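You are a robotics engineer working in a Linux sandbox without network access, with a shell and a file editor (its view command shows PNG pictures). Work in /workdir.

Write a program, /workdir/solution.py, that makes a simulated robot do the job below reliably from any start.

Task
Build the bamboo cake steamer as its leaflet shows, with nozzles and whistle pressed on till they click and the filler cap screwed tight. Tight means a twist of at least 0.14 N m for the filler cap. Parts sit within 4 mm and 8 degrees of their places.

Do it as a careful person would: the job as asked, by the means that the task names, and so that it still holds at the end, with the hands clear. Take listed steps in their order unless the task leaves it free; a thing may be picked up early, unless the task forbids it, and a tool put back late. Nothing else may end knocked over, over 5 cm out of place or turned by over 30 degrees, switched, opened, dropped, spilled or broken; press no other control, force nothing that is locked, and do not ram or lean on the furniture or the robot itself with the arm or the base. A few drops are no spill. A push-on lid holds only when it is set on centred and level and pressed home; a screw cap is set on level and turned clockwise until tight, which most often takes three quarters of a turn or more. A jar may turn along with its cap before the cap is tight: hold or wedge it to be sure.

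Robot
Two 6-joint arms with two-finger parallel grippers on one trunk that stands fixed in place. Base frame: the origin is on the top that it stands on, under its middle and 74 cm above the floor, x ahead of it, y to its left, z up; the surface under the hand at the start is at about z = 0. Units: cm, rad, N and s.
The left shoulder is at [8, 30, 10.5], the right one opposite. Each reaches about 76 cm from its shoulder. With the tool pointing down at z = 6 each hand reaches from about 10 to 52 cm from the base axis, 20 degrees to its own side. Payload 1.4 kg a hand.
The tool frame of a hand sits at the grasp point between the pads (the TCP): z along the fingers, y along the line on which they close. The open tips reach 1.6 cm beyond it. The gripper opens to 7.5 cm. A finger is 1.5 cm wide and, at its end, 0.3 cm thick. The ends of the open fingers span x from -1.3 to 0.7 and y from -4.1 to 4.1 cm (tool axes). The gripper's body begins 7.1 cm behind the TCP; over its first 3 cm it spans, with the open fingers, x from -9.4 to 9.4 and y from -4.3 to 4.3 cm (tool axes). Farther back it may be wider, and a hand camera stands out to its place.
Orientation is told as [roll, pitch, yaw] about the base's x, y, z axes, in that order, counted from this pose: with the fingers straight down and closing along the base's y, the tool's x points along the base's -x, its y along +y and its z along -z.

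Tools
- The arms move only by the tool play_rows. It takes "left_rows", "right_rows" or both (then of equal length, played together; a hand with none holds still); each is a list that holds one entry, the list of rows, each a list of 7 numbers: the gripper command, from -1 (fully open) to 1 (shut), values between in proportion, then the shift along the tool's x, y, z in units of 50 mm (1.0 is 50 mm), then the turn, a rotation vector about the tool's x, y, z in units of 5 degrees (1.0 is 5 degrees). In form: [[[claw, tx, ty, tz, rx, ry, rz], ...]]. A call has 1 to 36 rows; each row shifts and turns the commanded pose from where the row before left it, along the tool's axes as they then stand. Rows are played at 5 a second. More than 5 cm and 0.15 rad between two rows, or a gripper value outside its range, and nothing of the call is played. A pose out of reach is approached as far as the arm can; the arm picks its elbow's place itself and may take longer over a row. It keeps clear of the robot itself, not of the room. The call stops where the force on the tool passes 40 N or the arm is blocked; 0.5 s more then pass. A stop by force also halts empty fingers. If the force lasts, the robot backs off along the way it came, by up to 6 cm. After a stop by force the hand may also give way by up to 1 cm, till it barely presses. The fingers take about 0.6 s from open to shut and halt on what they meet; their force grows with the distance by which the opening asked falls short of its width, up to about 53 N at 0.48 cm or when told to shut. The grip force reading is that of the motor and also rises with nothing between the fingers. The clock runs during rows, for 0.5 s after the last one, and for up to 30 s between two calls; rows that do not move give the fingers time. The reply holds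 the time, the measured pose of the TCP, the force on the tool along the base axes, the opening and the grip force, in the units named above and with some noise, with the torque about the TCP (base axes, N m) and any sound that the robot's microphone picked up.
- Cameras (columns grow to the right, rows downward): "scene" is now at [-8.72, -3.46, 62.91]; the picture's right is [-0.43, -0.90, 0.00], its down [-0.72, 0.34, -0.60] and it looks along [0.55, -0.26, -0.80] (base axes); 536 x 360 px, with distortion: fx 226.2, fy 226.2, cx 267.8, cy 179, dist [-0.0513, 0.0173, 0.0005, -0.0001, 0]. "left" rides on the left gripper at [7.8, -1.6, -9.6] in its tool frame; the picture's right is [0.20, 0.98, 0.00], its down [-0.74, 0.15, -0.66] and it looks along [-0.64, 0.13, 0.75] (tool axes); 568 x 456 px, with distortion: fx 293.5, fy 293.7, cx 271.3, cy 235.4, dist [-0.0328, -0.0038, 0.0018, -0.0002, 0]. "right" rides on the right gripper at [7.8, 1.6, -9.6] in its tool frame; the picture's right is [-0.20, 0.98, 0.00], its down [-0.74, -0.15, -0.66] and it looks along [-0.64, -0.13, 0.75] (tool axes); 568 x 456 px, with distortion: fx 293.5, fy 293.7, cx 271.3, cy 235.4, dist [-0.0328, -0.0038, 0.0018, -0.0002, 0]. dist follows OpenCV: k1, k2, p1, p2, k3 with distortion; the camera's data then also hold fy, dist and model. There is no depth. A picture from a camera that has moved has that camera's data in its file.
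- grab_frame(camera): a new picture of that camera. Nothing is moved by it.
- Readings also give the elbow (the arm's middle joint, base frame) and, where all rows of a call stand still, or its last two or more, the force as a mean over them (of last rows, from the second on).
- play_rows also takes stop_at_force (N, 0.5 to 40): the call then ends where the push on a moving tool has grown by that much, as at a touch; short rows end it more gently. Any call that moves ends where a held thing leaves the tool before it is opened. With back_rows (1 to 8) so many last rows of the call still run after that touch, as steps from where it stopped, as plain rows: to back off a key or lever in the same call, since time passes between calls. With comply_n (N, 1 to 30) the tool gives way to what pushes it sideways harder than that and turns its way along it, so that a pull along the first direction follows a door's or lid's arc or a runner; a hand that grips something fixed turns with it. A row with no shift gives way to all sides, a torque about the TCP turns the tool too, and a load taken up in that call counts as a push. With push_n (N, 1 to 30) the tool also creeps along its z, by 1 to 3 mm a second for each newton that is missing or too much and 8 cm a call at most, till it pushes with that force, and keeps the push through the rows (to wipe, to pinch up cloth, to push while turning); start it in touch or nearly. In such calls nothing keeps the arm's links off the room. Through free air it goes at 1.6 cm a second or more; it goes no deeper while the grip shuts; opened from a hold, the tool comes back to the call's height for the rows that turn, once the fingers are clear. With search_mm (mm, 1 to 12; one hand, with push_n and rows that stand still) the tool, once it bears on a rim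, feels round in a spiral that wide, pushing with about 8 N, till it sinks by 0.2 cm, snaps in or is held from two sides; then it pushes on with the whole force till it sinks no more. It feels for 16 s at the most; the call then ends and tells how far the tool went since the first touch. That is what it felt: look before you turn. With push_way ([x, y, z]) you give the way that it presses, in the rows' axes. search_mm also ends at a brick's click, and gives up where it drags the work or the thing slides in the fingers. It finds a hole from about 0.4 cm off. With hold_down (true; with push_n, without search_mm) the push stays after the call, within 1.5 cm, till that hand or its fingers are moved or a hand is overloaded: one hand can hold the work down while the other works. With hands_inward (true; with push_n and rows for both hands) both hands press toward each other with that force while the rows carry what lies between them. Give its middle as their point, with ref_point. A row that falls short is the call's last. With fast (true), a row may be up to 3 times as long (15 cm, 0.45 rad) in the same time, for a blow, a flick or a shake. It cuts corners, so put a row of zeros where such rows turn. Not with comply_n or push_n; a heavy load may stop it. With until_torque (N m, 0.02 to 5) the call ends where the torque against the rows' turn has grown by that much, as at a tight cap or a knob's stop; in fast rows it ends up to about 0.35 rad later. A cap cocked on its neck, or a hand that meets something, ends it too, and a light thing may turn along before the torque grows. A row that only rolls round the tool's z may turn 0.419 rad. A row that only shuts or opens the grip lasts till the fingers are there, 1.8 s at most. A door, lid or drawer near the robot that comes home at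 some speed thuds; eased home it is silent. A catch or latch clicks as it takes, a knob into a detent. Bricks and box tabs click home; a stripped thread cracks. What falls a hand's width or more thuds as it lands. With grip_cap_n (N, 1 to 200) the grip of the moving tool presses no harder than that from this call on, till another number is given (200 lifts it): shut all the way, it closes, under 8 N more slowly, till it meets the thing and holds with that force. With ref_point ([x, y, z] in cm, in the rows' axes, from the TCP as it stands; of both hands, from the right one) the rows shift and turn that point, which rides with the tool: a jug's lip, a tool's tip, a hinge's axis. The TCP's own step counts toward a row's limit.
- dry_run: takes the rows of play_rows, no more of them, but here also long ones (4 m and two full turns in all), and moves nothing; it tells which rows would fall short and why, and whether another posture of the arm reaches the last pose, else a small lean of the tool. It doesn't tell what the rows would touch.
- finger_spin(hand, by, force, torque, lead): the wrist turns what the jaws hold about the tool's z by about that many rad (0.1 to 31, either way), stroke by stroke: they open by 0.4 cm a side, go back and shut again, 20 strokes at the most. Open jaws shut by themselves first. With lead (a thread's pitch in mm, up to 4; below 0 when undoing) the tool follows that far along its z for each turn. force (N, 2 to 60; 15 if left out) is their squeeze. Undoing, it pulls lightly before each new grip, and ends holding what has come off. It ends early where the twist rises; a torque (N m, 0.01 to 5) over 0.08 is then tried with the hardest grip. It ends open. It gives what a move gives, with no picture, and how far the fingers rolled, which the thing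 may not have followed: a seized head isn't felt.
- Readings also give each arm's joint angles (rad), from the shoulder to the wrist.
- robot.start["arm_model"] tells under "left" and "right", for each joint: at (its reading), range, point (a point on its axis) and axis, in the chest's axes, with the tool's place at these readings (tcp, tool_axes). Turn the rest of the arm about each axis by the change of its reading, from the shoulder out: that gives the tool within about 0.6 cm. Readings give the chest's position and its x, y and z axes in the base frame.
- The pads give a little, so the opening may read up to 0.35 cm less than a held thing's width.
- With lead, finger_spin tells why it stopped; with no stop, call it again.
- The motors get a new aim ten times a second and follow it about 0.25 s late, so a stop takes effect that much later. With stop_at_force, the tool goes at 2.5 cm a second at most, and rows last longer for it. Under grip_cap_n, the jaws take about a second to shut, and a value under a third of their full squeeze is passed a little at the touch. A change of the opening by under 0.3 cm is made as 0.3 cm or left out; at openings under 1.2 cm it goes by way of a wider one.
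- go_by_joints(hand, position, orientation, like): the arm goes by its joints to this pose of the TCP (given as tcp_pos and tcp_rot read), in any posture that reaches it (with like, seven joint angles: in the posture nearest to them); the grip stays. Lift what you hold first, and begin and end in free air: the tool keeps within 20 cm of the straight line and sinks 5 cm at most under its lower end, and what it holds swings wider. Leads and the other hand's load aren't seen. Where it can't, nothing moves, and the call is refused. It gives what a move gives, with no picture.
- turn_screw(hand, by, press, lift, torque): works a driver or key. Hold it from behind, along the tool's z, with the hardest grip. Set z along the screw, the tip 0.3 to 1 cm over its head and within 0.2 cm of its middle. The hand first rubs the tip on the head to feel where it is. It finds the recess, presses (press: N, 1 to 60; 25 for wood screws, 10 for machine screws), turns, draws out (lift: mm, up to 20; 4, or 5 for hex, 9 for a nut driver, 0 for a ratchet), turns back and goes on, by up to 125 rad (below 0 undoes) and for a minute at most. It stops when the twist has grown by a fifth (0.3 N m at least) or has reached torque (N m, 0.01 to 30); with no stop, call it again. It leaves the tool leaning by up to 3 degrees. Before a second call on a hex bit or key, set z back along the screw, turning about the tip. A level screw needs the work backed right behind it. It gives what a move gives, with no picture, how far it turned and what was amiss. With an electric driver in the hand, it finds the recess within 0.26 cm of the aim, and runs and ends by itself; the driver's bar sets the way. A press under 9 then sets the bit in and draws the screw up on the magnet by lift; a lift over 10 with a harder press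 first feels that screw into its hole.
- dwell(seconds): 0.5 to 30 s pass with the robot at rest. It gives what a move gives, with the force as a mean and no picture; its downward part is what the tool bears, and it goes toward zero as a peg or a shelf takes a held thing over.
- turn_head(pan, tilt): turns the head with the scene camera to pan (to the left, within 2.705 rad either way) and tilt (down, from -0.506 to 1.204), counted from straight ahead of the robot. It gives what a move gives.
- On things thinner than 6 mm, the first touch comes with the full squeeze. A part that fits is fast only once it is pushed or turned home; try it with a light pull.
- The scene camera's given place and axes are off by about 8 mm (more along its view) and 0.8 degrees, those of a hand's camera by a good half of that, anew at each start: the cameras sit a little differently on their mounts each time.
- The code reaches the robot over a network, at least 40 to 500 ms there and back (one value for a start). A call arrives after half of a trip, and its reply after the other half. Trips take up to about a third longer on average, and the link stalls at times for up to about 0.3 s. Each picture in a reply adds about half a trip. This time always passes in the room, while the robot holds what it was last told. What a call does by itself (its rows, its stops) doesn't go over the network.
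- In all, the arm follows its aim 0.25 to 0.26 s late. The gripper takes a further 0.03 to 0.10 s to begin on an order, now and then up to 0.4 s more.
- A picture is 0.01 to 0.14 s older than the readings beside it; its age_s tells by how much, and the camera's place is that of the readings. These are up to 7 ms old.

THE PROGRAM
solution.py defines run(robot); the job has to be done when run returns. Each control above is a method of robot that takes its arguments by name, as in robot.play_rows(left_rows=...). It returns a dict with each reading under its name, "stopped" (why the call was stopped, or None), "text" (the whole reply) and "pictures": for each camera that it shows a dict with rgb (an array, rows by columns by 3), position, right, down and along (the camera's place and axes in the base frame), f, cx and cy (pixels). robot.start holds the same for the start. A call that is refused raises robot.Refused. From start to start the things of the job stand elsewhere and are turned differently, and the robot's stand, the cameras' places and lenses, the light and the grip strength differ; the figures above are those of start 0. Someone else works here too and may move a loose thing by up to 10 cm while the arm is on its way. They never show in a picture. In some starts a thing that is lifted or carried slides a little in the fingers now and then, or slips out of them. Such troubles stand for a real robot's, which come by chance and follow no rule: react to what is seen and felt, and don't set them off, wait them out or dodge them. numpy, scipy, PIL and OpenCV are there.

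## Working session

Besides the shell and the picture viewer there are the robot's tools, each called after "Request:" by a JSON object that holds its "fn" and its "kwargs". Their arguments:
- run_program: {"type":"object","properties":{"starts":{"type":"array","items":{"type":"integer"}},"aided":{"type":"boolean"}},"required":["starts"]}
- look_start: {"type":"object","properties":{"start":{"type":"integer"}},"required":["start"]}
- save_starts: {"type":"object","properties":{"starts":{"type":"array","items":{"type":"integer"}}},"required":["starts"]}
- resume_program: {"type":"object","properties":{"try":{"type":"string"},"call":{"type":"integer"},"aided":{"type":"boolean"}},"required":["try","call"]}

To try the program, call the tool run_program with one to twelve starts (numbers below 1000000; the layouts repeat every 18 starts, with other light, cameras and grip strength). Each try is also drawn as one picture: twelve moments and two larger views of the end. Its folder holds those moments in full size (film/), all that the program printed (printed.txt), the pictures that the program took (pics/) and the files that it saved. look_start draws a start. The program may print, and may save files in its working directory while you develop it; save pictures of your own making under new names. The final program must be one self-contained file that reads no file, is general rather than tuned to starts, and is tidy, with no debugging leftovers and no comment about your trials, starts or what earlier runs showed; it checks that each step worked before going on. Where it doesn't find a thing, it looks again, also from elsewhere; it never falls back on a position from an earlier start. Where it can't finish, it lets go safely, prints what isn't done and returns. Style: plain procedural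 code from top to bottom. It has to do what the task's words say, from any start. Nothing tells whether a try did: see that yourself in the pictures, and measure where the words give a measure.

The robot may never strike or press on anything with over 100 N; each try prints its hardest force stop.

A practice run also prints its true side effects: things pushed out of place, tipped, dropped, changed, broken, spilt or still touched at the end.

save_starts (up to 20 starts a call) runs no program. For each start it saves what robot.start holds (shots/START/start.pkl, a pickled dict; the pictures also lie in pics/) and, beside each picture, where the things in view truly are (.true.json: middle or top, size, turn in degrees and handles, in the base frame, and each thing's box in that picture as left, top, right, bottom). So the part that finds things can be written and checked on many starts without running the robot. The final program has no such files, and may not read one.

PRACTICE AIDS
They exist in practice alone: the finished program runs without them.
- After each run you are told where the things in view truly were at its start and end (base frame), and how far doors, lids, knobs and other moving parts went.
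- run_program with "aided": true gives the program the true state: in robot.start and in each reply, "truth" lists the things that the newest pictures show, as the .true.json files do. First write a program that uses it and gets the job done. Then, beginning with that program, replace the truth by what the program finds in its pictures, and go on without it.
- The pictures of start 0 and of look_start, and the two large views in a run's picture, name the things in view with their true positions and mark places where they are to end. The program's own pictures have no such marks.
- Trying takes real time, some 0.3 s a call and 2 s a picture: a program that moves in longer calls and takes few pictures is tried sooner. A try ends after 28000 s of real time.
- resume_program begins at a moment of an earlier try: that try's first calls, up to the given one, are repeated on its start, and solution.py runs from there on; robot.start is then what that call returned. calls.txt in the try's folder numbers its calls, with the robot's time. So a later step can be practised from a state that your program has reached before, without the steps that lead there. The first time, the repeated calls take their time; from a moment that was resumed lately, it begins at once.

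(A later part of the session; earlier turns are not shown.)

```bash
cd /workdir && cat dev/trace.py dev/ov.py dev/lib.py dev/fake.py; ls runs runs/008_start3 | head -60
```

```text
# ================= DEV TRACE (not part of the final program)
import pickle as _pk, time as _tm, traceback as _tb, copy as _cp
np.set_printoptions(precision=2, suppress=True, linewidth=250)
cv2.setNumThreads(1)
_S = Record(n=0, out=None, job=None, truth=None, log=[], depth=0, fits=[], clock=0)
_KIND = {'steamer boiler':'boiler','steam deck':'deck','sieve cup':'cup','bamboo tube':'tube','tube stopper':'stopper','push rod':'rod','steam nozzle':'nozzle','filler cap':'cap','steam whistle':'whistle'}
def say(*a): print(' '*_S.depth + ' '.join(map(str, a)), file=_S.out, flush=True)
def _p(T): return '(%.2f %.2f %.2f y%.0f l%.1f)' % (*T[:3,3], yaw_of(T)/DEG, min(lean_of(T), np.pi-lean_of(T))/DEG if 0 else lean_of(T)/DEG)
class _Robot:
    def __init__(s, r): s._r = r; s.start = r.start; s.Refused = r.Refused
    def __getattr__(s, name):
        def call(**k):
            _S.n += 1
            try: r = getattr(s._r, name)(**k)
            except Exception as e:
                say('#%d %s REFUSED %s' % (_S.n, name, e)); _S.log.append((name, k, str(e))); raise
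            _S.truth = r.get('truth', _S.truth); _S.clock = r.get('clock', _S.clock)
            q = dict(r); q['pictures'] = {c: {a: b for a, b in p.items() if a != 'rgb'} for c, p in (r.get('pictures') or {}).items()}
            _S.log.append((name, k, q))
            if name != 'grab_frame':
                h = k.get('hand') or ('left' if 'left_rows' in k else 'right'); rows = k.get(h+'_rows', [[]])[0]
                extra = {a: b for a, b in r.items() if a not in _S.keys and 'mean force' not in a and 'allow' not in a and a != 'truth' and not a.startswith('stopped')}
                say('#%d t%.0f %s %s n%d %s' % (_S.n, _S.clock, name[:4], h[0], len(rows), {a: b for a, b in k.items() if 'rows' not in a and a != 'push_way'} or ''), r.get(h+'_tcp_pos'),
                    'F', r.get(h+'_force'), 'M', r.get(h+'_moment'), 'o', r.get(h+'_opening'), 'g', r.get(h+'_grip_force'), (r['stopped'] or '').replace('the force on the tool changed by as much as was asked', 'TOUCH').split('; the commanded')[0], extra or '')
            return r
        return call
def _wrap(name, pre=None, post=None):
    if name not in globals(): return
    f = globals()[name]
    def g(*a, **k):
        if pre: pre(*a, **k)
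        _S.depth += bool(pre)
        try: r = f(*a, **k)
        except Setback as e:
            if not hasattr(e, 'told'): e.told = 1; say('SETBACK', e)
            raise
        finally: _S.depth -= bool(pre)
        if post: post(r, *a, **k)
        return r
    globals()[name] = g
def _ck(job):
    r, job.robot = job.robot, None; o, job.overviews = job.overviews, []
    _pk.dump(job, open('ck_%d.pkl' % _S.n, 'wb')); job.robot = r; job.overviews = o
def _id(job, part): return part.kind[:3] + str([p is part for p in job.parts].index(True))
def _looked(view, job, name, *a, **k):
    say('#%d LOOK %s' % (_S.n, name), ' '.join(_S.fits), 'lost:', [_id(job, p) for p in job.parts if p.lost]); _S.fits = []
    pts = [project(view, apply(where(p), facing_edges(view, SHAPES[p.kind], where(p))[:, :3])).astype(np.float16) for p in job.parts if not p.lost and (name == 'scene' or length(where(p)[:3,3]-where(view.camera)[:3,3]) < 40)]
    _pk.dump(pts, open('ov_%03d.pkl' % _S.n, 'wb'))
    if _S.truth:
        out = []
        for t in _S.truth if isinstance(_S.truth, list) else _S.truth['things']:
            k = _KIND.get(t['name']); c = [p for p in job.parts if p.kind == k and not p.lost]
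            if not c: continue
            mid = lambda p: apply(where(p), UP*SHAPES[k].height/2)[0]
            p = min(c, key=lambda p: length(mid(p)-t['centre']))
            if p.parent is not None or k == 'boiler': out.append('%s d%s z%s T%s' % (_id(job, p), mid(p)-t['centre'], t['foot_top_z'], t['tilt']))
        say('   truth', '; '.join(out))
def _played(r, job, arm, *a, **k):
    d = step_between(arm.command, arm.reading)
    say('     trail', d[:3], d[3:]/DEG, 'tool', _p(where(arm.tool)), 'held ' + _p(where(arm.held)) if arm.held else '')
_wrap('new_job', post=lambda r, *a: setattr(_S, 'job', r))
_wrap('measure', post=lambda m, job, view, part, allowed=None: m and allowed is None and _S.fits.append('%s:%d/%d' % (_id(job, part), 100*m.score, m.surprise)))
_wrap('search', post=lambda r, job, view, part, *a: _S.fits.append('%s%s:%d' % ('+' if r else '?', _id(job, part), 100*getattr(part, 'score', 0)) + (_p(where(part)) if r else '')))
_wrap('look', post=_looked)
_wrap('play', post=_played)
_wrap('fit', pre=lambda job, seat, *a: (say('==== FIT', seat[0].kind, len(seat), 'call', _S.n, 'cpu %.0f' % _tm.process_time()), _ck(job)))
_wrap('station_boiler', pre=lambda job: (say('==== BOILER', _p(job.boiler.pose), 'call', _S.n, 'cpu %.0f' % _tm.process_time()), _ck(job)))
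_wrap('take', pre=lambda job, arm, part, hold, *a: say('TAKE', arm.hand, _id(job, part), _p(where(part)), 'grip', _p(where(part) @ hold)))
_wrap('plan', post=lambda r, job, *a: say('plan %.1f' % job.cost, r[3] and _p(where(r[3].base) @ r[3].pose)))
_wrap('hunt', pre=lambda job, part: say('HUNT', _id(job, part)))
_wrap('plan_carry', post=lambda r, job, part, place, *a: say('plan', _id(job, part), '%.1f' % r[0], r[1].hand, _p(place)))
_wrap('line_up', pre=lambda *a: say('LINE UP'), post=lambda r, *a: say('place', _p(r)))
_wrap('lower', pre=lambda *a: say('LOWER'), post=lambda r, *a: say('lowered %.2f' % r))
_wrap('press', pre=lambda *a, **k: say('PRESS'))
_wrap('let_go', pre=lambda job, arm, *a: (setattr(_S, 'last', arm.held), say('LET GO')), post=lambda r, *a: say('rel', _p(_S.last.pose)))
_run = run
def run(robot):
    _S.out = open('out.txt', 'w'); _S.keys = set(robot.start) | {'stopped', 'text', 'pictures'}
    t = _tm.time()
    try:
        if RESUME:
            job = _S.job = _pk.load(open(RESUME, 'rb')); job.robot = _Robot(robot); _S.n = int(RESUME.split('_')[-1][:-4]); resumed(job)
        else: _run(_Robot(robot))
    except Exception:
        say(_tb.format_exc()); print(_tb.format_exc()[-500:])
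    _pk.dump(_S.log, open('log.pkl', 'wb')); _ck(_S.job)
    st = dict(robot.start); st['pictures'] = {c: {a: b for a, b in p.items() if a != 'rgb'} for c, p in (st.get('pictures') or {}).items()}; _pk.dump(st, open('start.pkl', 'wb'))
    say('END calls %d clock %.0f real %.0f cpu %.0f' % (_S.n, _S.clock, _tm.time()-t, _tm.process_time()))
RESUME = None
import sys,cv2,numpy as np,glob,pickle,os
# usage: ov.py run cols scale n1 n2 ... (n or n:crop) -> v/a.png ; env RAW=1 no overlay, CROP=x0,y0,x1,y1 (upright picture)
run,cols,sc=glob.glob('/workdir/runs/'+sys.argv[1])[0],int(sys.argv[2]),float(sys.argv[3]); ims=[]
ns=[]
looks=sorted(int(f.split('_')[-1][:-4]) for f in glob.glob(run+'/ov_*.pkl'))
files=sorted((f for f in glob.glob(run+'/pics/*.png') if '/000_' not in f),key=lambda f:int(f.split('/')[-1].split('_')[0]))
if len(files)!=len(looks): print('counts',len(files),len(looks))
F=dict(zip(looks[::-1],files[::-1]))
for a in sys.argv[4:]:
    lo,hi=(a.split('-')*2)[:2]; ns+=[n for n in range(int(lo),int(hi)+1) if n in F]
for n in ns:
    f=F[n]; im=cv2.resize(cv2.imread(f),None,fx=sc,fy=sc,interpolation=cv2.INTER_AREA if sc<1 else cv2.INTER_CUBIC)
    if os.path.exists(run+'/ov_%03d.pkl'%n) and not os.environ.get('RAW'):
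        for u in pickle.load(open(run+'/ov_%03d.pkl'%n,'rb')):
            for x in u.astype(float)[::1 if sc>1.2 else 2]: cv2.circle(im,tuple(np.round(((x+.5)*sc-.5)*8).astype(int).tolist()),3,(0,255,255),-1,cv2.LINE_AA,3)
    if 'scene' not in f: im=im[::-1,::-1].copy()
    if os.environ.get('CROP'): x0,y0,x1,y1=[int(sc*int(a)) for a in os.environ['CROP'].split(',')]; im=im[y0:y1,x0:x1].copy()
    cv2.putText(im,str(n),(4,14),0,0.5,(0,255,255),1); ims.append(im)
H=max(i.shape[0] for i in ims);W=max(i.shape[1] for i in ims)
ims=[np.pad(i,((0,H-i.shape[0]),(0,W-i.shape[1]),(0,0))) for i in ims]
while len(ims)%cols: ims.append(np.zeros_like(ims[0]))
cv2.imwrite(os.environ.get('OUT','/workdir/v/a.png'),np.vstack([np.hstack(ims[i:i+cols]) for i in range(0,len(ims),cols)]))
import glob as _g, pickle, sys, time, json
for _f in sorted(_g.glob('/workdir/src/*.py')): exec(compile(open(_f).read(),_f,'exec'))
np.set_printoptions(precision=2, suppress=True, linewidth=200)
KIND={'steamer boiler':'boiler','steam deck':'deck','sieve cup':'cup','bamboo tube':'tube','tube stopper':'stopper','push rod':'rod','steam nozzle':'nozzle','filler cap':'cap','steam whistle':'whistle'}
def old_shots(run):
    L=pickle.load(open(f'/workdir/runs/{run}/log.pkl','rb')); out=[]
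    for r in L:
        if r['tag']!='shot': last=r
        else:
            for h,p in r['pictures'].items(): out.append((h,p,last,r.get('truth')))
    return L[0],out
def overlay(job,view,sc=1.5,extra=()):
    im=cv2.resize(np.clip(view.image[...,::-1],0,255).astype(np.uint8),None,fx=sc,fy=sc,interpolation=cv2.INTER_CUBIC)
    pts=list(extra)
    for p in job.parts:
        if not p.lost:
            e,_=visible_edges(job,view,p,where(p)); pts.append((project(view,apply(where(p),e[:,:3])),(0,255,255)))
    for u,col in pts:
        for x in u: cv2.circle(im,tuple(np.round(((x+.5)*sc-.5)*8).astype(int).tolist()),5,col,-1,cv2.LINE_AA,3)
    return im[::-1,::-1].copy() if view.name in HANDS else im
def sheet(ims,cols,out='/workdir/v/a.png'):
    H=max(i.shape[0] for i in ims);W=max(i.shape[1] for i in ims)
    ims=[np.pad(i,((0,H-i.shape[0]),(0,W-i.shape[1]),(0,0))) for i in ims]
    while len(ims)%cols: ims.append(np.zeros_like(ims[0]))
    cv2.imwrite(out,np.vstack([np.hstack(ims[i:i+cols]) for i in range(0,len(ims),cols)]))
def true_parts(job,T,spread):
    T=[t for t in T if t['name'] in KIND and KIND[t['name']] not in('cap','whistle')]
    L=[(KIND[t['name']],upright([*t['centre'][:2],t['foot_top_z'][0]],t['yaw']*DEG)) for t in T]
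    for k,p in list(L):
        if k=='rod': L+=[('cap',pose_of((0,18,0))@p),('whistle',pose_of((0,10,0))@p)]
    job.parts=[]
    for k,p in L: job.parts.append(add_body(job,k,None,p,spread)); job.parts[-1].lost=False
# kinematic stand-in to shake out coding errors: no pictures, truth-initialised
import sys,pickle,json,os,time
os.chdir('/tmp'); exec(compile(open('/workdir/solution.py').read(),'/workdir/solution.py','exec'))
i=int(sys.argv[1]); st=pickle.load(open(f'/workdir/shots/{i}/start.pkl','rb'))
class Fake:
    start=st
    class Refused(Exception): pass
    P={h:tool_reading(st,h) for h in HANDS}; O={h:7.5 for h in HANDS}
    def play_rows(s,**k):
        for h in HANDS:
            for r in k.get(h+'_rows',[[]])[0]:
                r=np.array(r); assert length(r[1:4])<=1 and length(r[4:])*5*DEG<=.15,r
                s.P[h]=s.P[h]@pose_of(r[1:4]*5,turn(r[4:]*5*DEG)); s.O[h]=3.75*(1-r[0]) or s.w
        d=dict(stopped=None,text='')
        for h in HANDS: d.update({h+'_tcp_pos':s.P[h][:3,3].round(2).tolist(),h+'_tcp_rot':Rotation.from_matrix(s.P[h][:3,:3]@FINGERS_DOWN).as_euler('xyz'),h+'_opening':s.O[h],h+'_force':[0,0,0],h+'_moment':[0,0,0]})
        return d
rb=Fake()
def look(job,name,*a,**k):
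    if job.boiler.lost:
        T=json.load(open(f'/workdir/shots/{i}/pics/000_scene.true.json'))['things']
        L=[(_KIND[t['name']],upright([*t['centre'][:2],t['foot_top_z'][0]],t['yaw']*DEG)) for t in T if t['name'] in _KIND]
        r=[p for k,p in L if k=='rod'][0]; L+=[('cap',pose_of((0,18,0))@r),('whistle',pose_of((0,10,0))@r)]+[('nozzle',pose_of((-26,y,0))@r) for y in (0,5,10)]
        for k,p in L: put(job,[q for q in job.parts if q.kind==k and q.lost][0],None,p,doubt(.1,.1,1,1))
    for p in job.parts: p.seen=True
def measure_fingers(*a): pass
_t=take
def take(job,arm,part,*a): rb.w=HANDLING[part.kind].width; return _t(job,arm,part,*a)
run(rb)
runs:
002_start3
003_start3
004_start1
004_start3
004_start7
005_start3
006_start3
007_start3
007_start7
008_start3
008_start7

runs/008_start3:
calls.txt
ck_102.pkl
ck_28.pkl
ck_47.pkl
ck_64.pkl
ck_79.pkl
ck_97.pkl
film
film.png
log.pkl
out.txt
ov_004.pkl
ov_006.pkl
ov_009.pkl
ov_011.pkl
ov_013.pkl
ov_015.pkl
ov_017.pkl
ov_020.pkl
ov_022.pkl
ov_024.pkl
ov_026.pkl
ov_028.pkl
ov_031.pkl
ov_037.pkl
ov_039.pkl
ov_047.pkl
ov_050.pkl
ov_055.pkl
ov_057.pkl
ov_064.pkl
ov_067.pkl
ov_072.pkl
ov_074.pkl
ov_079.pkl
ov_081.pkl
ov_087.pkl
ov_089.pkl
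ov_097.pkl
ov_099.pkl
pics
printed.txt
solution.py
start.pkl
```

```bash
cd /workdir && sed -n '/==== FIT nozzle 4/,$p' runs/008_start3/out.txt | cut -c1-260
```

```text
==== FIT nozzle 4 call 79 cpu 14
 plan 7.1 (27.59 15.37 8.31 y-88 l0.1)
 TAKE left noz19 (18.62 -6.39 0.01 y1 l0.0) grip (18.54 -6.17 3.13 y-69 l165.0)
  #80 t144 play l n15  [17.57, -4.75, 7.69] F [-0.2, 0.1, -0.4] M [-0.01, 0.01, -0.04] o 4.16 g 0.1  
       trail [0.07 0.05 0.09] [-0.3  -0.24 -0.12] tool (17.88 -4.24 7.03 y-69 l164.7) 
  #81 LOOK left cup20:61/1 cup8:57/2 sto18:63/0 noz19:66/0 noz7:74/0 noz11:31/0 noz11:36/0 noz15:30/0 noz15:30/0 lost: []
     truth boi0 d[-0.43 -0.11 -0.06] z[0.0, 8.0] T0; dec1 d[-0.37 -0.06 -0.02] z[7.2, 11.5] T0
  #82 t146 play l n5  [18.23, -6.74, 3.76] F [-0.3, 0.5, -0.2] M [0.0, -0.01, 0.0] o 4.16 g 0.2  
       trail [0.14 0.12 0.02] [ 0.02 -0.29  0.16] tool (18.65 -6.08 3.07 y-72 l165.3) 
  #83 t147 play l n2  [18.12, -6.91, 3.82] F [-0.3, 0.1, -0.5] M [0.05, 0.0, 0.02] o 4.16 g 0.0  
       trail [0.16 0.03 0.02] [-0.08 -0.09  0.12] tool (18.55 -6.25 3.12 y-72 l165.0) 
  #84 t149 play l n3  [18.09, -6.98, 3.81] F [0.4, 0.7, -0.6] M [-0.01, -0.04, -0.03] o 1.46 g 55.5  
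       trail [ 0.13 -0.04  0.01] [-0.06 -0.14 -0.21] tool (18.52 -6.32 3.11 y-72 l165.0) 
  #85 t150 play l n4  [18.06, -6.82, 6.85] F [0.3, -0.6, -1.1] M [0.03, 0.01, 0.01] o 1.46 g 56.0  
       trail [ 0.04  0.06 -0.15] [ 0.18 -0.04 -0.21] tool (18.43 -6.21 6.16 y-72 l165.3) held (18.45 -6.28 3.06 y-2 l0.3)
 LINE UP
  #86 t154 play l n16  [27.91, 15.22, 14.48] F [0.8, 0.5, 0.6] M [0.02, 0.0, 0.0] o 1.44 g 56.0  
       trail [ 0.05  0.08 -0.01] [-0.02 -0.02 -0.24] tool (27.55 15.51 14.29 y-38 l165.0) held (27.62 15.46 11.19 y32 l0.1)
  #87 LOOK left dec1:63/0 cap2:65/0 noz19:53/19 cup20:72/1 whi4:47/1 lost: []
     truth boi0 d[-0.43 -0.11 -0.06] z[0.0, 8.0] T0; dec1 d[-0.38 -0.07 -0.03] z[7.2, 11.5] T0; noz19 d[-0.75  0.07  0.54] z[10.5, 13.8] T1
  #88 t155 play l n2  [28.09, 15.0, 13.39] F [0.0, 0.3, -0.2] M [0.05, -0.02, -0.01] o 1.44 g 56.1  
       trail [-0.02  0.05 -0.01] [ 0.01 -0.21 -0.07] tool (27.73 15.32 13.20 y-38 l166.6) held (27.53 15.43 9.97 y33 l0.2)
  #89 LOOK left dec1:70/0 cap2:70/0 noz19:55/3 cup20:78/0 whi4:39/1 lost: []
     truth boi0 d[-0.44 -0.11 -0.06] z[0.0, 8.0] T0; dec1 d[-0.39 -0.07 -0.03] z[7.2, 11.5] T0; noz19 d[-0.79  0.11  0.46] z[9.5, 12.7] T1
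 place (27.57 15.39 8.28 y32 l0.1)
 LOWER
  #90 t157 play l n2  [28.19, 14.99, 13.24] F [0.6, 0.0, -0.2] M [0.02, -0.01, -0.01] o 1.44 g 56.3  
       trail [0.03 0.05 0.02] [-0.19 -0.22  0.1 ] tool (27.83 15.32 13.05 y-38 l166.5) held (27.62 15.41 9.80 y33 l0.2)
  #91 t158 play l n2  [28.16, 14.94, 13.19] F [0.7, 0.3, 6.3] M [0.02, 0.06, -0.01] o 1.44 g 55.9  
       trail [0.05 0.03 0.1 ] [-0.3  -0.17  0.1 ] tool (27.80 15.27 13.00 y-38 l166.6) held (27.58 15.36 9.75 y32 l0.2)
  #92 t159 play l n8 {'stop_at_force': 4} [28.11, 14.99, 13.2] F [-1.2, 0.1, -1.2] M [0.0, -0.01, 0.03] o 1.44 g 56.1 stopped in row 2 (left hand): TOUCH 
       trail [0. 0. 0.] [0. 0. 0.] tool (27.75 15.32 13.01 y-38 l166.5) held (27.54 15.41 9.76 y32 l0.2)
 lowered 1.48
 PRESS
  #93 t161 play l n10 {'push_n': 28} [27.94, 15.11, 12.63] F [-1.7, 1.6, 26.8] M [0.17, 0.15, 0.05] o 1.44 g 55.5  
       trail [-0.17  0.12 -0.57] [-0.12 -0.27  0.01] tool (27.59 15.44 12.44 y-38 l166.2) held (27.39 15.52 9.18 y32 l0.5)
  #94 t162 play l n3  [28.18, 15.01, 13.19] F [-1.5, 0.4, -0.1] M [0.01, 0.04, 0.0] o 1.44 g 56.7  
       trail [ 0.24 -0.1   0.56] [ 0.18  0.36 -0.13] tool (27.82 15.33 13.00 y-38 l166.6) held (27.60 15.43 9.75 y32 l0.2)
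 LET GO
  #95 t164 play l n3  [28.24, 14.97, 13.18] F [-0.2, 0.7, -0.8] M [-0.02, 0.01, -0.03] o 2.54 g 0.0  
       trail [ 0.3  -0.14  0.55] [ 0.21  0.41 -0.13] tool (27.88 15.29 12.99 y-38 l166.6) 
  #96 t165 play l n4  [28.25, 14.97, 16.14] F [-0.2, 0.3, -0.4] M [-0.01, 0.01, -0.01] o 2.54 g 0.2  
       trail [ 0.28 -0.17  0.51] [ 0.21  0.31 -0.23] tool (27.86 15.26 15.94 y-38 l166.6) 
  #97 LOOK left dec1:71/0 cap2:64/0 noz19:59/7 cup20:72/0 whi4:43/0 lost: []
     truth boi0 d[-0.44 -0.11 -0.06] z[0.0, 8.0] T0; dec1 d[-0.39 -0.07 -0.03] z[7.2, 11.5] T0; noz19 d[-0.61 -0.02  0.4 ] z[9.0, 12.6] T9
 rel (-3.37 -3.68 2.35 y120 l4.3)
==== FIT nozzle 3 call 97 cpu 17
 plan 7.5 (27.29 21.99 8.27 y-88 l0.1)
 TAKE left noz11 (22.08 -21.30 0.40 y0 l0.0) grip (21.95 -20.94 3.47 y-70 l155.0)
  #98 t170 play l n17  [20.56, -19.74, 8.28] F [-0.6, 0.5, -0.2] M [0.01, -0.01, 0.01] o 4.14 g 0.0  
       trail [-0.18 -0.01 -0.08] [ 0.1   0.3  -0.02] tool (21.07 -19.08 7.13 y-70 l155.2) 
  #99 LOOK left cup12:75/4 cup8:63/1 cup16:46/2 sto14:67/0 sto10:58/0 noz11:66/0 sto6:33/0 sto6:37/0 noz15:47/1 rod3:60/0 lost: []
     truth boi0 d[-0.44 -0.11 -0.07] z[0.0, 8.0] T0; dec1 d[-0.39 -0.06 -0.04] z[7.2, 11.5] T0; noz19 d[-0.61 -0.02  0.39] z[9.0, 12.6] T9
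  #100 t172 play l n5  [21.42, -21.63, 4.79] F [-1.0, 1.8, -0.2] M [0.01, 0.02, 0.0] o 4.14 g 0.0  
       trail [-0.08  0.04  0.05] [ 0.42  0.42 -0.04] tool (22.11 -20.88 3.60 y-70 l155.3) 
  #101 t173 play l n2  [21.26, -21.68, 4.42] F [0.8, -1.6, -0.2] M [0.04, 0.01, -0.01] o 4.14 g 0.1  
       trail [-0.08  0.04 -0.19] [ 0.54  0.44 -0.14] tool (21.96 -20.93 3.22 y-70 l155.1) 
  #102 t174 play l n3  [21.24, -21.72, 4.48] F [1.1, -1.1, 1.0] M [-0.01, 0.0, -0.01] o 2.06 g 56.1  
       trail [-0.1  -0.   -0.13] [ 0.17  0.28 -0.14] tool (21.93 -20.97 3.28 y-70 l154.7) 
  SETBACK the nozzle is not in the fingers
END calls 102 clock 174 real 236 cpu 17
```

```bash
cd /workdir && python3 dev/ov.py 008_start3 2 1.6 81 87 89 97 && ls runs/008_start3/pics | tail -12
```

```text
098_left.json
098_left.png
101_left.json
101_left.png
108_left.json
108_left.png
110_left.json
110_left.png
119_left.json
119_left.png
121_left.json
121_left.png
```

View /workdir/v/a.png

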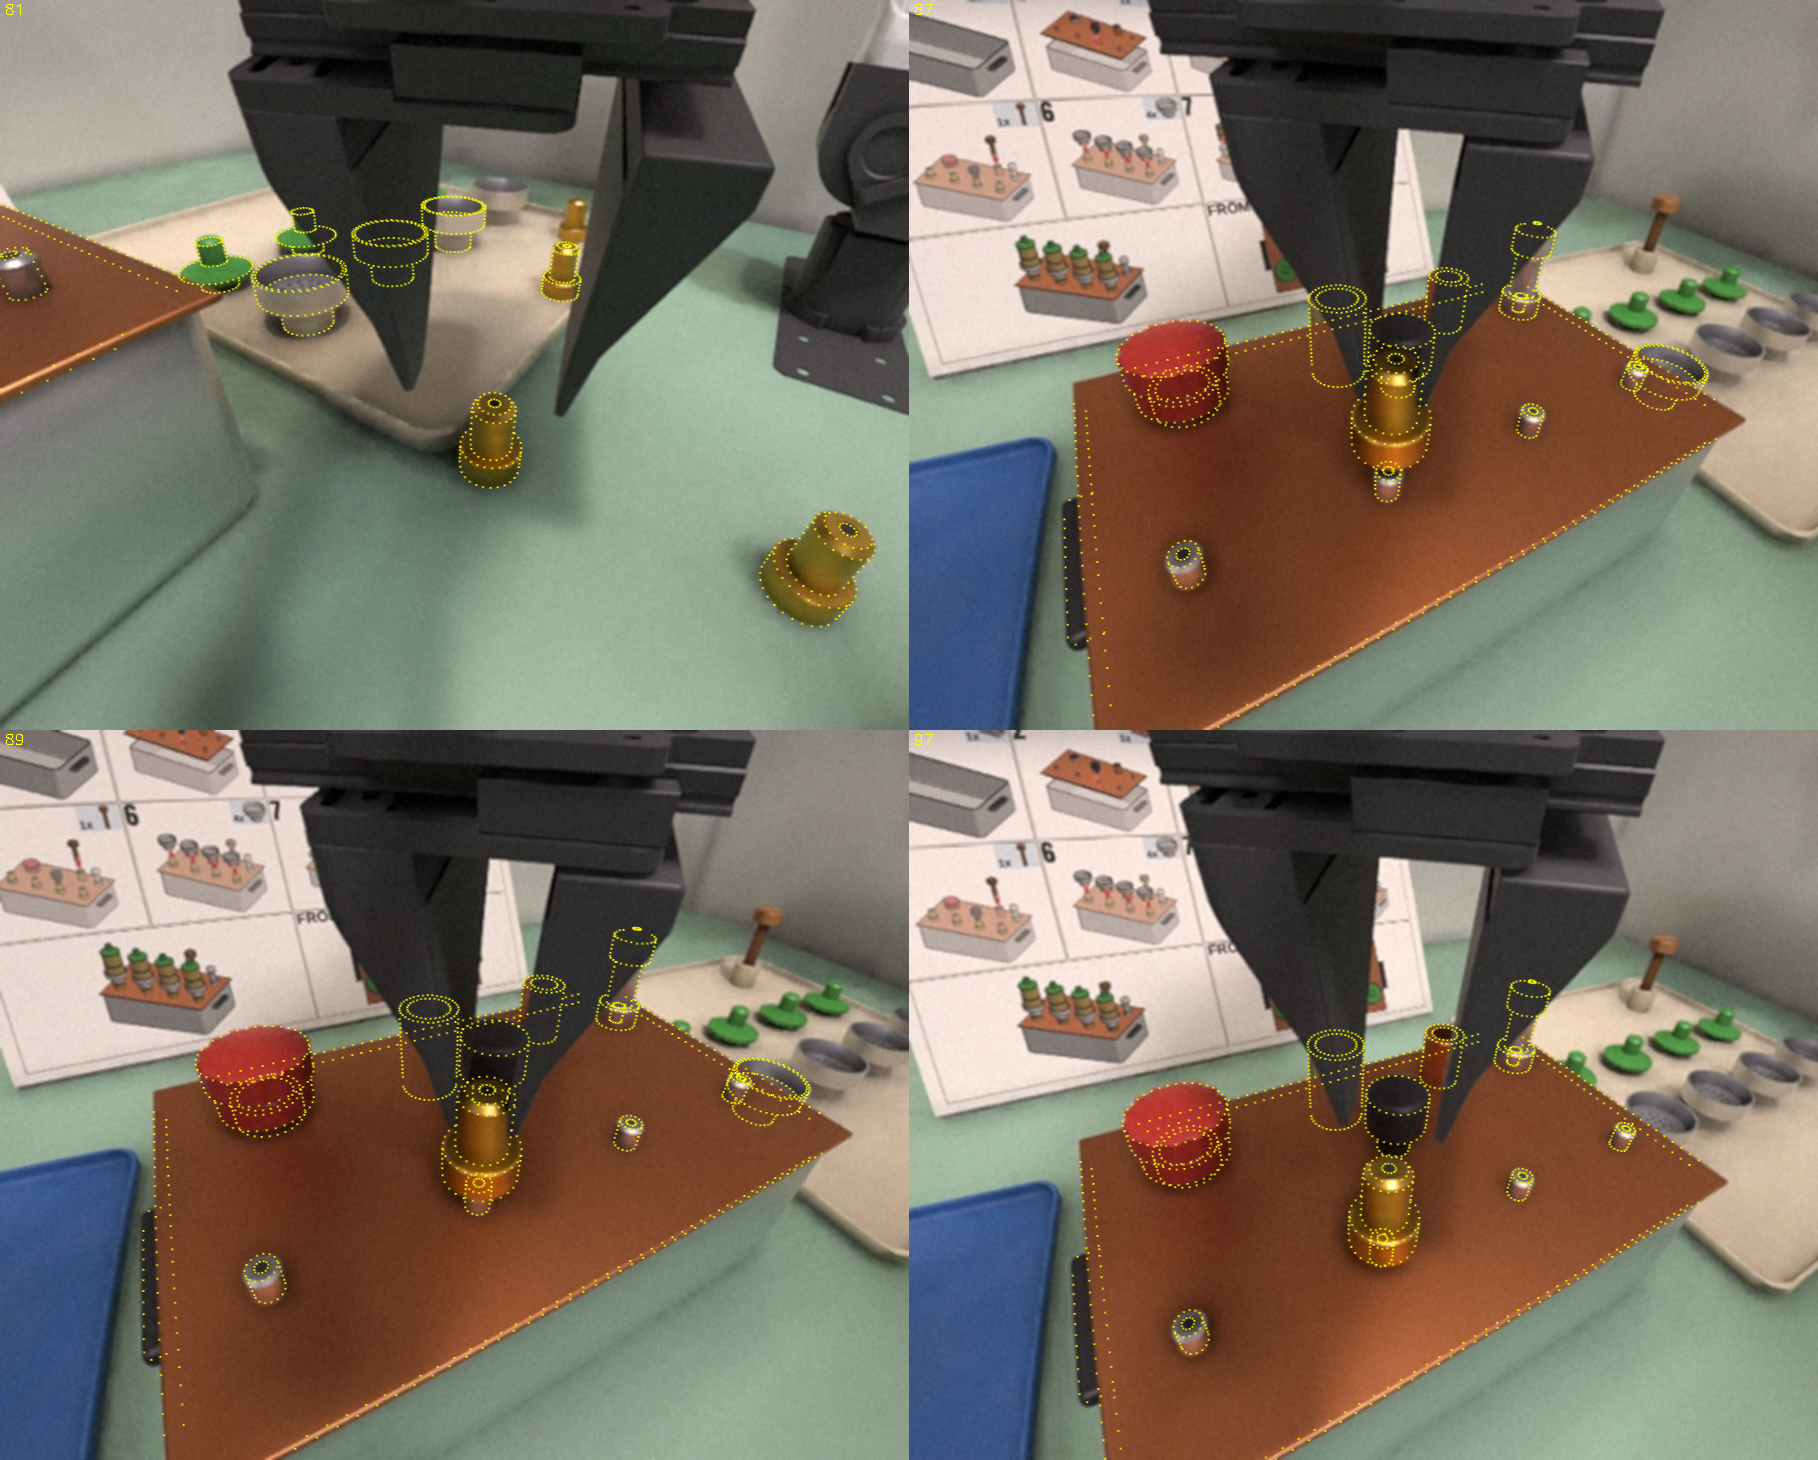

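```bash
cd /workdir && CROP=250,200,360,345 OUT=v/b.png python3 dev/ov.py 008_start3 4 4 81 87 89 97 && RAW=1 CROP=250,200,360,345 OUT=v/c.png python3 dev/ov.py 008_start3 4 4 81 87 89 97 && python3 -c "
import cv2,numpy as np
cv2.imwrite('v/a.png',np.vstack([cv2.imread('v/b.png'),cv2.imread('v/c.png')]))"
```

```text
(no output)
```

View /workdir/v/a.png

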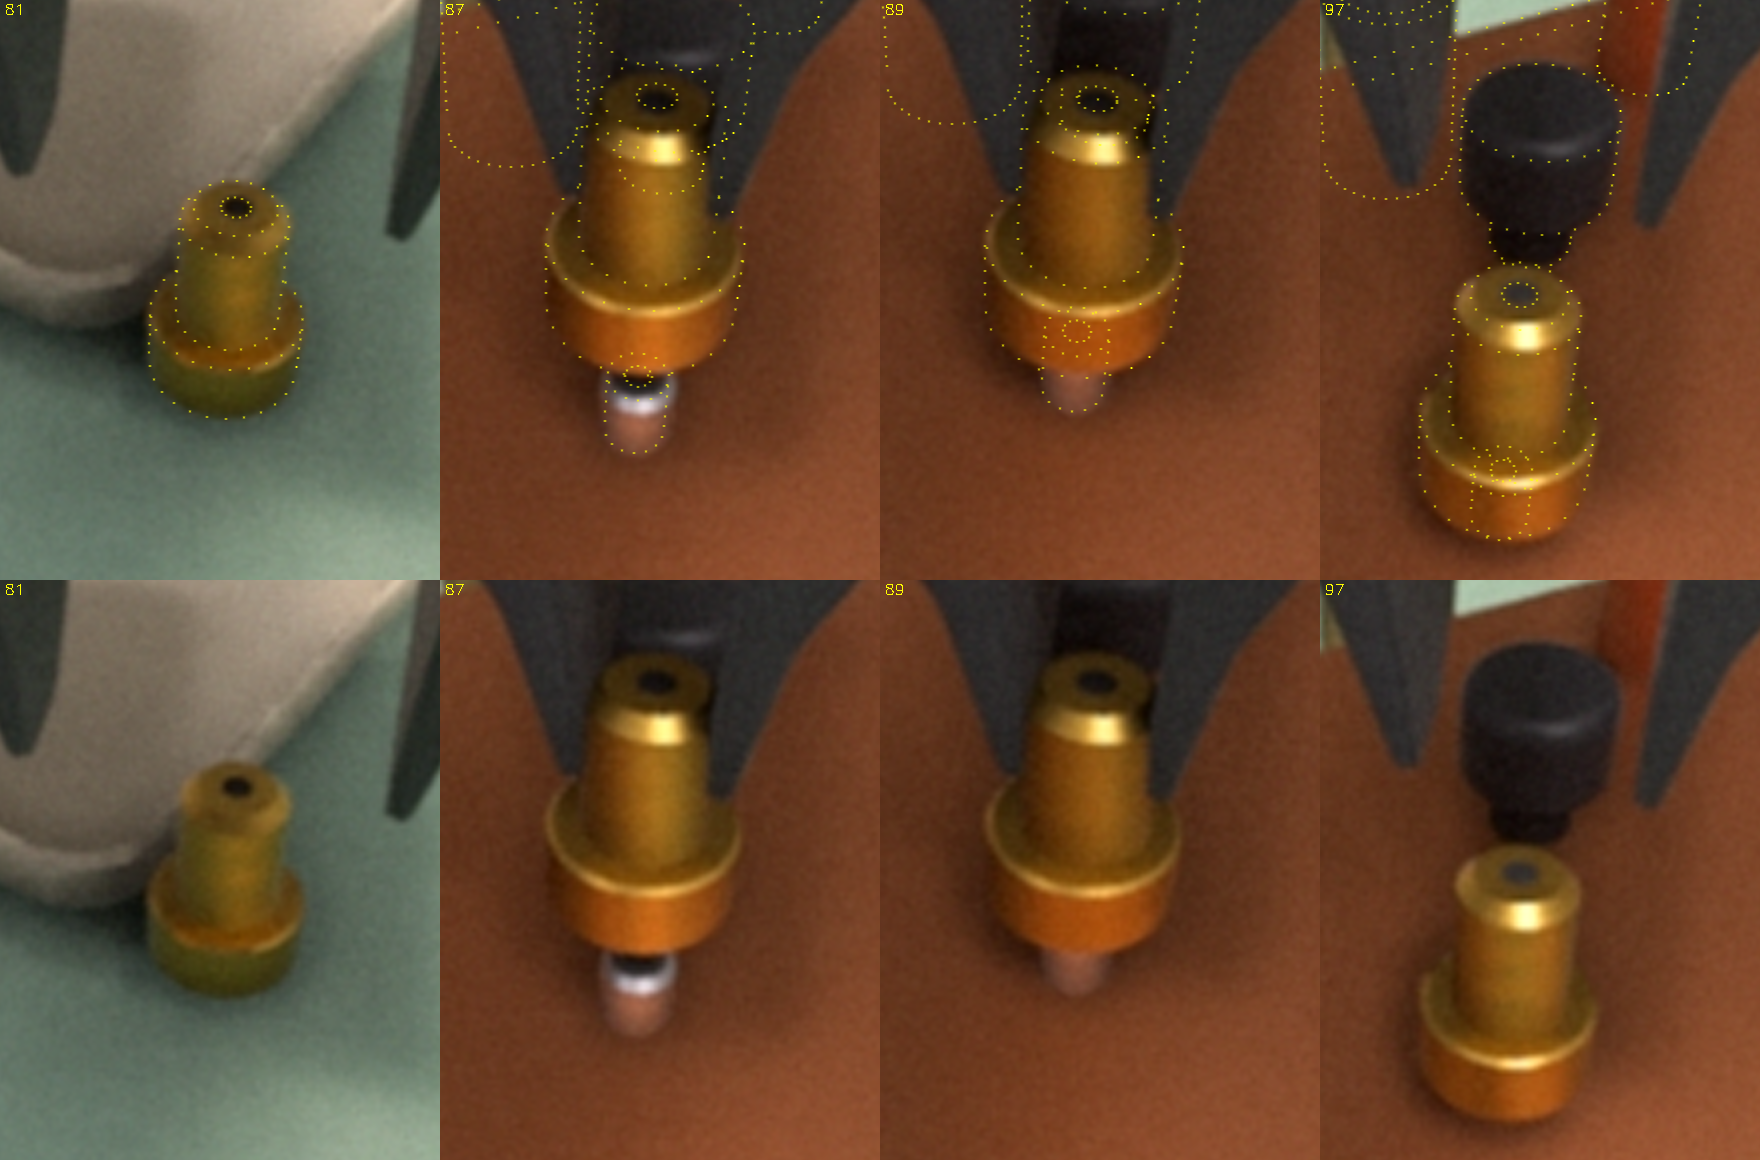

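```bash
cd /workdir && python3 -c "
import pickle
L=pickle.load(open('runs/008_start3/log.pkl','rb'))
for n in list(range(80,103)):
    name,k,r=L[n-1]
    T=r['truth']; T=T if isinstance(T,list) else T['things']
    print(n,name[:4],r.get('left_tcp_pos'),[(t['centre'],t['foot_top_z'],t['tilt']) for t in T if t['name']=='steam nozzle'])
print([t for t in T if t['name']=='steam nozzle'][0])
print('---')
for n in list(range(48,80)):
    name,k,r=L[n-1]
    T=r['truth']; T=T if isinstance(T,list) else T['things']
    print(n,name[:4],r.get('left_tcp_pos'),r.get('right_tcp_pos'),[(t['name'][-4:],t['centre'],t['foot_top_z'],t['tilt']) for t in T if t['name'] in('filler cap','steam whistle')])
"

```

```text
80 play [17.57, -4.75, 7.69] [([18.9, -6.1, 1.6], [0.0, 3.2], 0)]
81 grab None [([18.9, -6.1, 1.6], [0.0, 3.2], 0)]
82 play [18.23, -6.74, 3.76] [([18.9, -6.1, 1.6], [0.0, 3.2], 0)]
83 play [18.12, -6.91, 3.82] [([18.9, -6.1, 1.6], [0.0, 3.2], 0)]
84 play [18.09, -6.98, 3.81] [([18.9, -6.2, 1.6], [0.0, 3.2], 0)]
85 play [18.06, -6.82, 6.85] [([18.9, -6.1, 4.6], [3.0, 6.2], 0)]
86 play [27.91, 15.22, 14.48] [([28.1, 15.5, 12.1], [10.5, 13.8], 1)]
87 grab None [([28.1, 15.5, 12.1], [10.5, 13.8], 1)]
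88 play [28.09, 15.0, 13.39] [([28.3, 15.3, 11.1], [9.5, 12.7], 1)]
89 grab None [([28.3, 15.3, 11.1], [9.5, 12.7], 1)]
90 play [28.19, 14.99, 13.24] [([28.3, 15.3, 10.9], [9.3, 12.6], 1)]
91 play [28.16, 14.94, 13.19] [([28.3, 15.3, 10.9], [9.3, 12.5], 1)]
92 play [28.11, 14.99, 13.2] [([28.3, 15.3, 10.9], [9.3, 12.5], 1)]
93 play [27.94, 15.11, 12.63] [([28.3, 15.3, 10.9], [9.3, 12.5], 0)]
94 play [28.18, 15.01, 13.19] [([28.3, 15.3, 10.9], [9.2, 12.5], 2)]
95 play [28.24, 14.97, 13.18] [([28.2, 15.4, 10.8], [9.0, 12.6], 9)]
96 play [28.25, 14.97, 16.14] [([28.2, 15.4, 10.8], [9.0, 12.6], 9)]
97 grab None [([28.2, 15.4, 10.8], [9.0, 12.6], 9)]
98 play [20.56, -19.74, 8.28] [([28.2, 15.4, 10.8], [9.0, 12.6], 9)]
99 grab None [([28.2, 15.4, 10.8], [9.0, 12.6], 9)]
100 play [21.42, -21.63, 4.79] [([28.2, 15.4, 10.8], [9.0, 12.6], 9)]
101 play [21.26, -21.68, 4.42] [([28.2, 15.4, 10.8], [9.0, 12.6], 9)]
102 play [21.24, -21.72, 4.48] [([28.2, 15.4, 10.8], [9.0, 12.6], 9)]
{'name': 'steam nozzle', 'centre': [28.2, 15.4, 10.8], 'size': [2.4, 2.4, 3.2], 'yaw': 106.0, 'tilt': 9, 'foot_top_z': [9.0, 12.6]}
---
48 play [12.96, 63.88, 27.41] [39.16, -30.35, 25.58] []
49 play [12.97, 63.87, 27.41] [45.83, -19.26, 8.39] []
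50 grab None None []
51 play [12.97, 63.87, 27.4] [47.81, -18.54, 4.93] []
52 play [12.96, 63.87, 27.4] [47.84, -18.53, 4.87] []
53 play [12.96, 63.87, 27.4] [48.02, -18.49, 7.82] []
54 play [12.96, 63.87, 27.4] [36.34, 1.49, 15.49] []
55 grab None None []
56 play [12.96, 63.87, 27.4] [36.28, 1.32, 14.18] []
57 grab None None []
58 play [12.96, 63.87, 27.4] [36.3, 1.35, 14.24] []
59 play [12.95, 63.87, 27.4] [36.3, 1.35, 13.06] []
60 play [12.95, 63.87, 27.4] [36.2, 1.28, 12.01] []
61 play [12.95, 63.87, 27.39] [36.24, 1.34, 12.63] []
62 play [12.95, 63.87, 27.39] [36.22, 1.26, 11.93] []
63 play [12.95, 63.87, 27.39] [36.48, 1.49, 14.86] []
64 grab None None []
65 play [12.95, 63.86, 27.39] [39.32, -30.14, 26.03] []
66 play [46.19, -9.37, 8.11] [39.32, -30.14, 26.04] []
67 grab None None []
68 play [47.29, -10.75, 3.63] [39.33, -30.14, 26.04] []
69 play [47.41, -10.78, 3.54] [39.33, -30.14, 26.04] []
70 play [47.44, -10.68, 6.61] [39.33, -30.14, 26.04] []
71 play [35.2, 20.94, 13.88] [39.33, -30.14, 26.04] []
72 grab None None []
73 play [35.13, 20.81, 12.52] [39.33, -30.14, 26.04] []
74 grab None None []
75 play [35.05, 20.74, 12.22] [39.33, -30.14, 26.04] []
76 play [35.05, 20.7, 12.07] [39.36, -30.15, 26.06] []
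77 play [35.11, 20.78, 12.04] [39.36, -30.15, 26.06] []
78 play [35.23, 20.71, 14.94] [39.37, -30.16, 26.06] []
79 grab None None []
```

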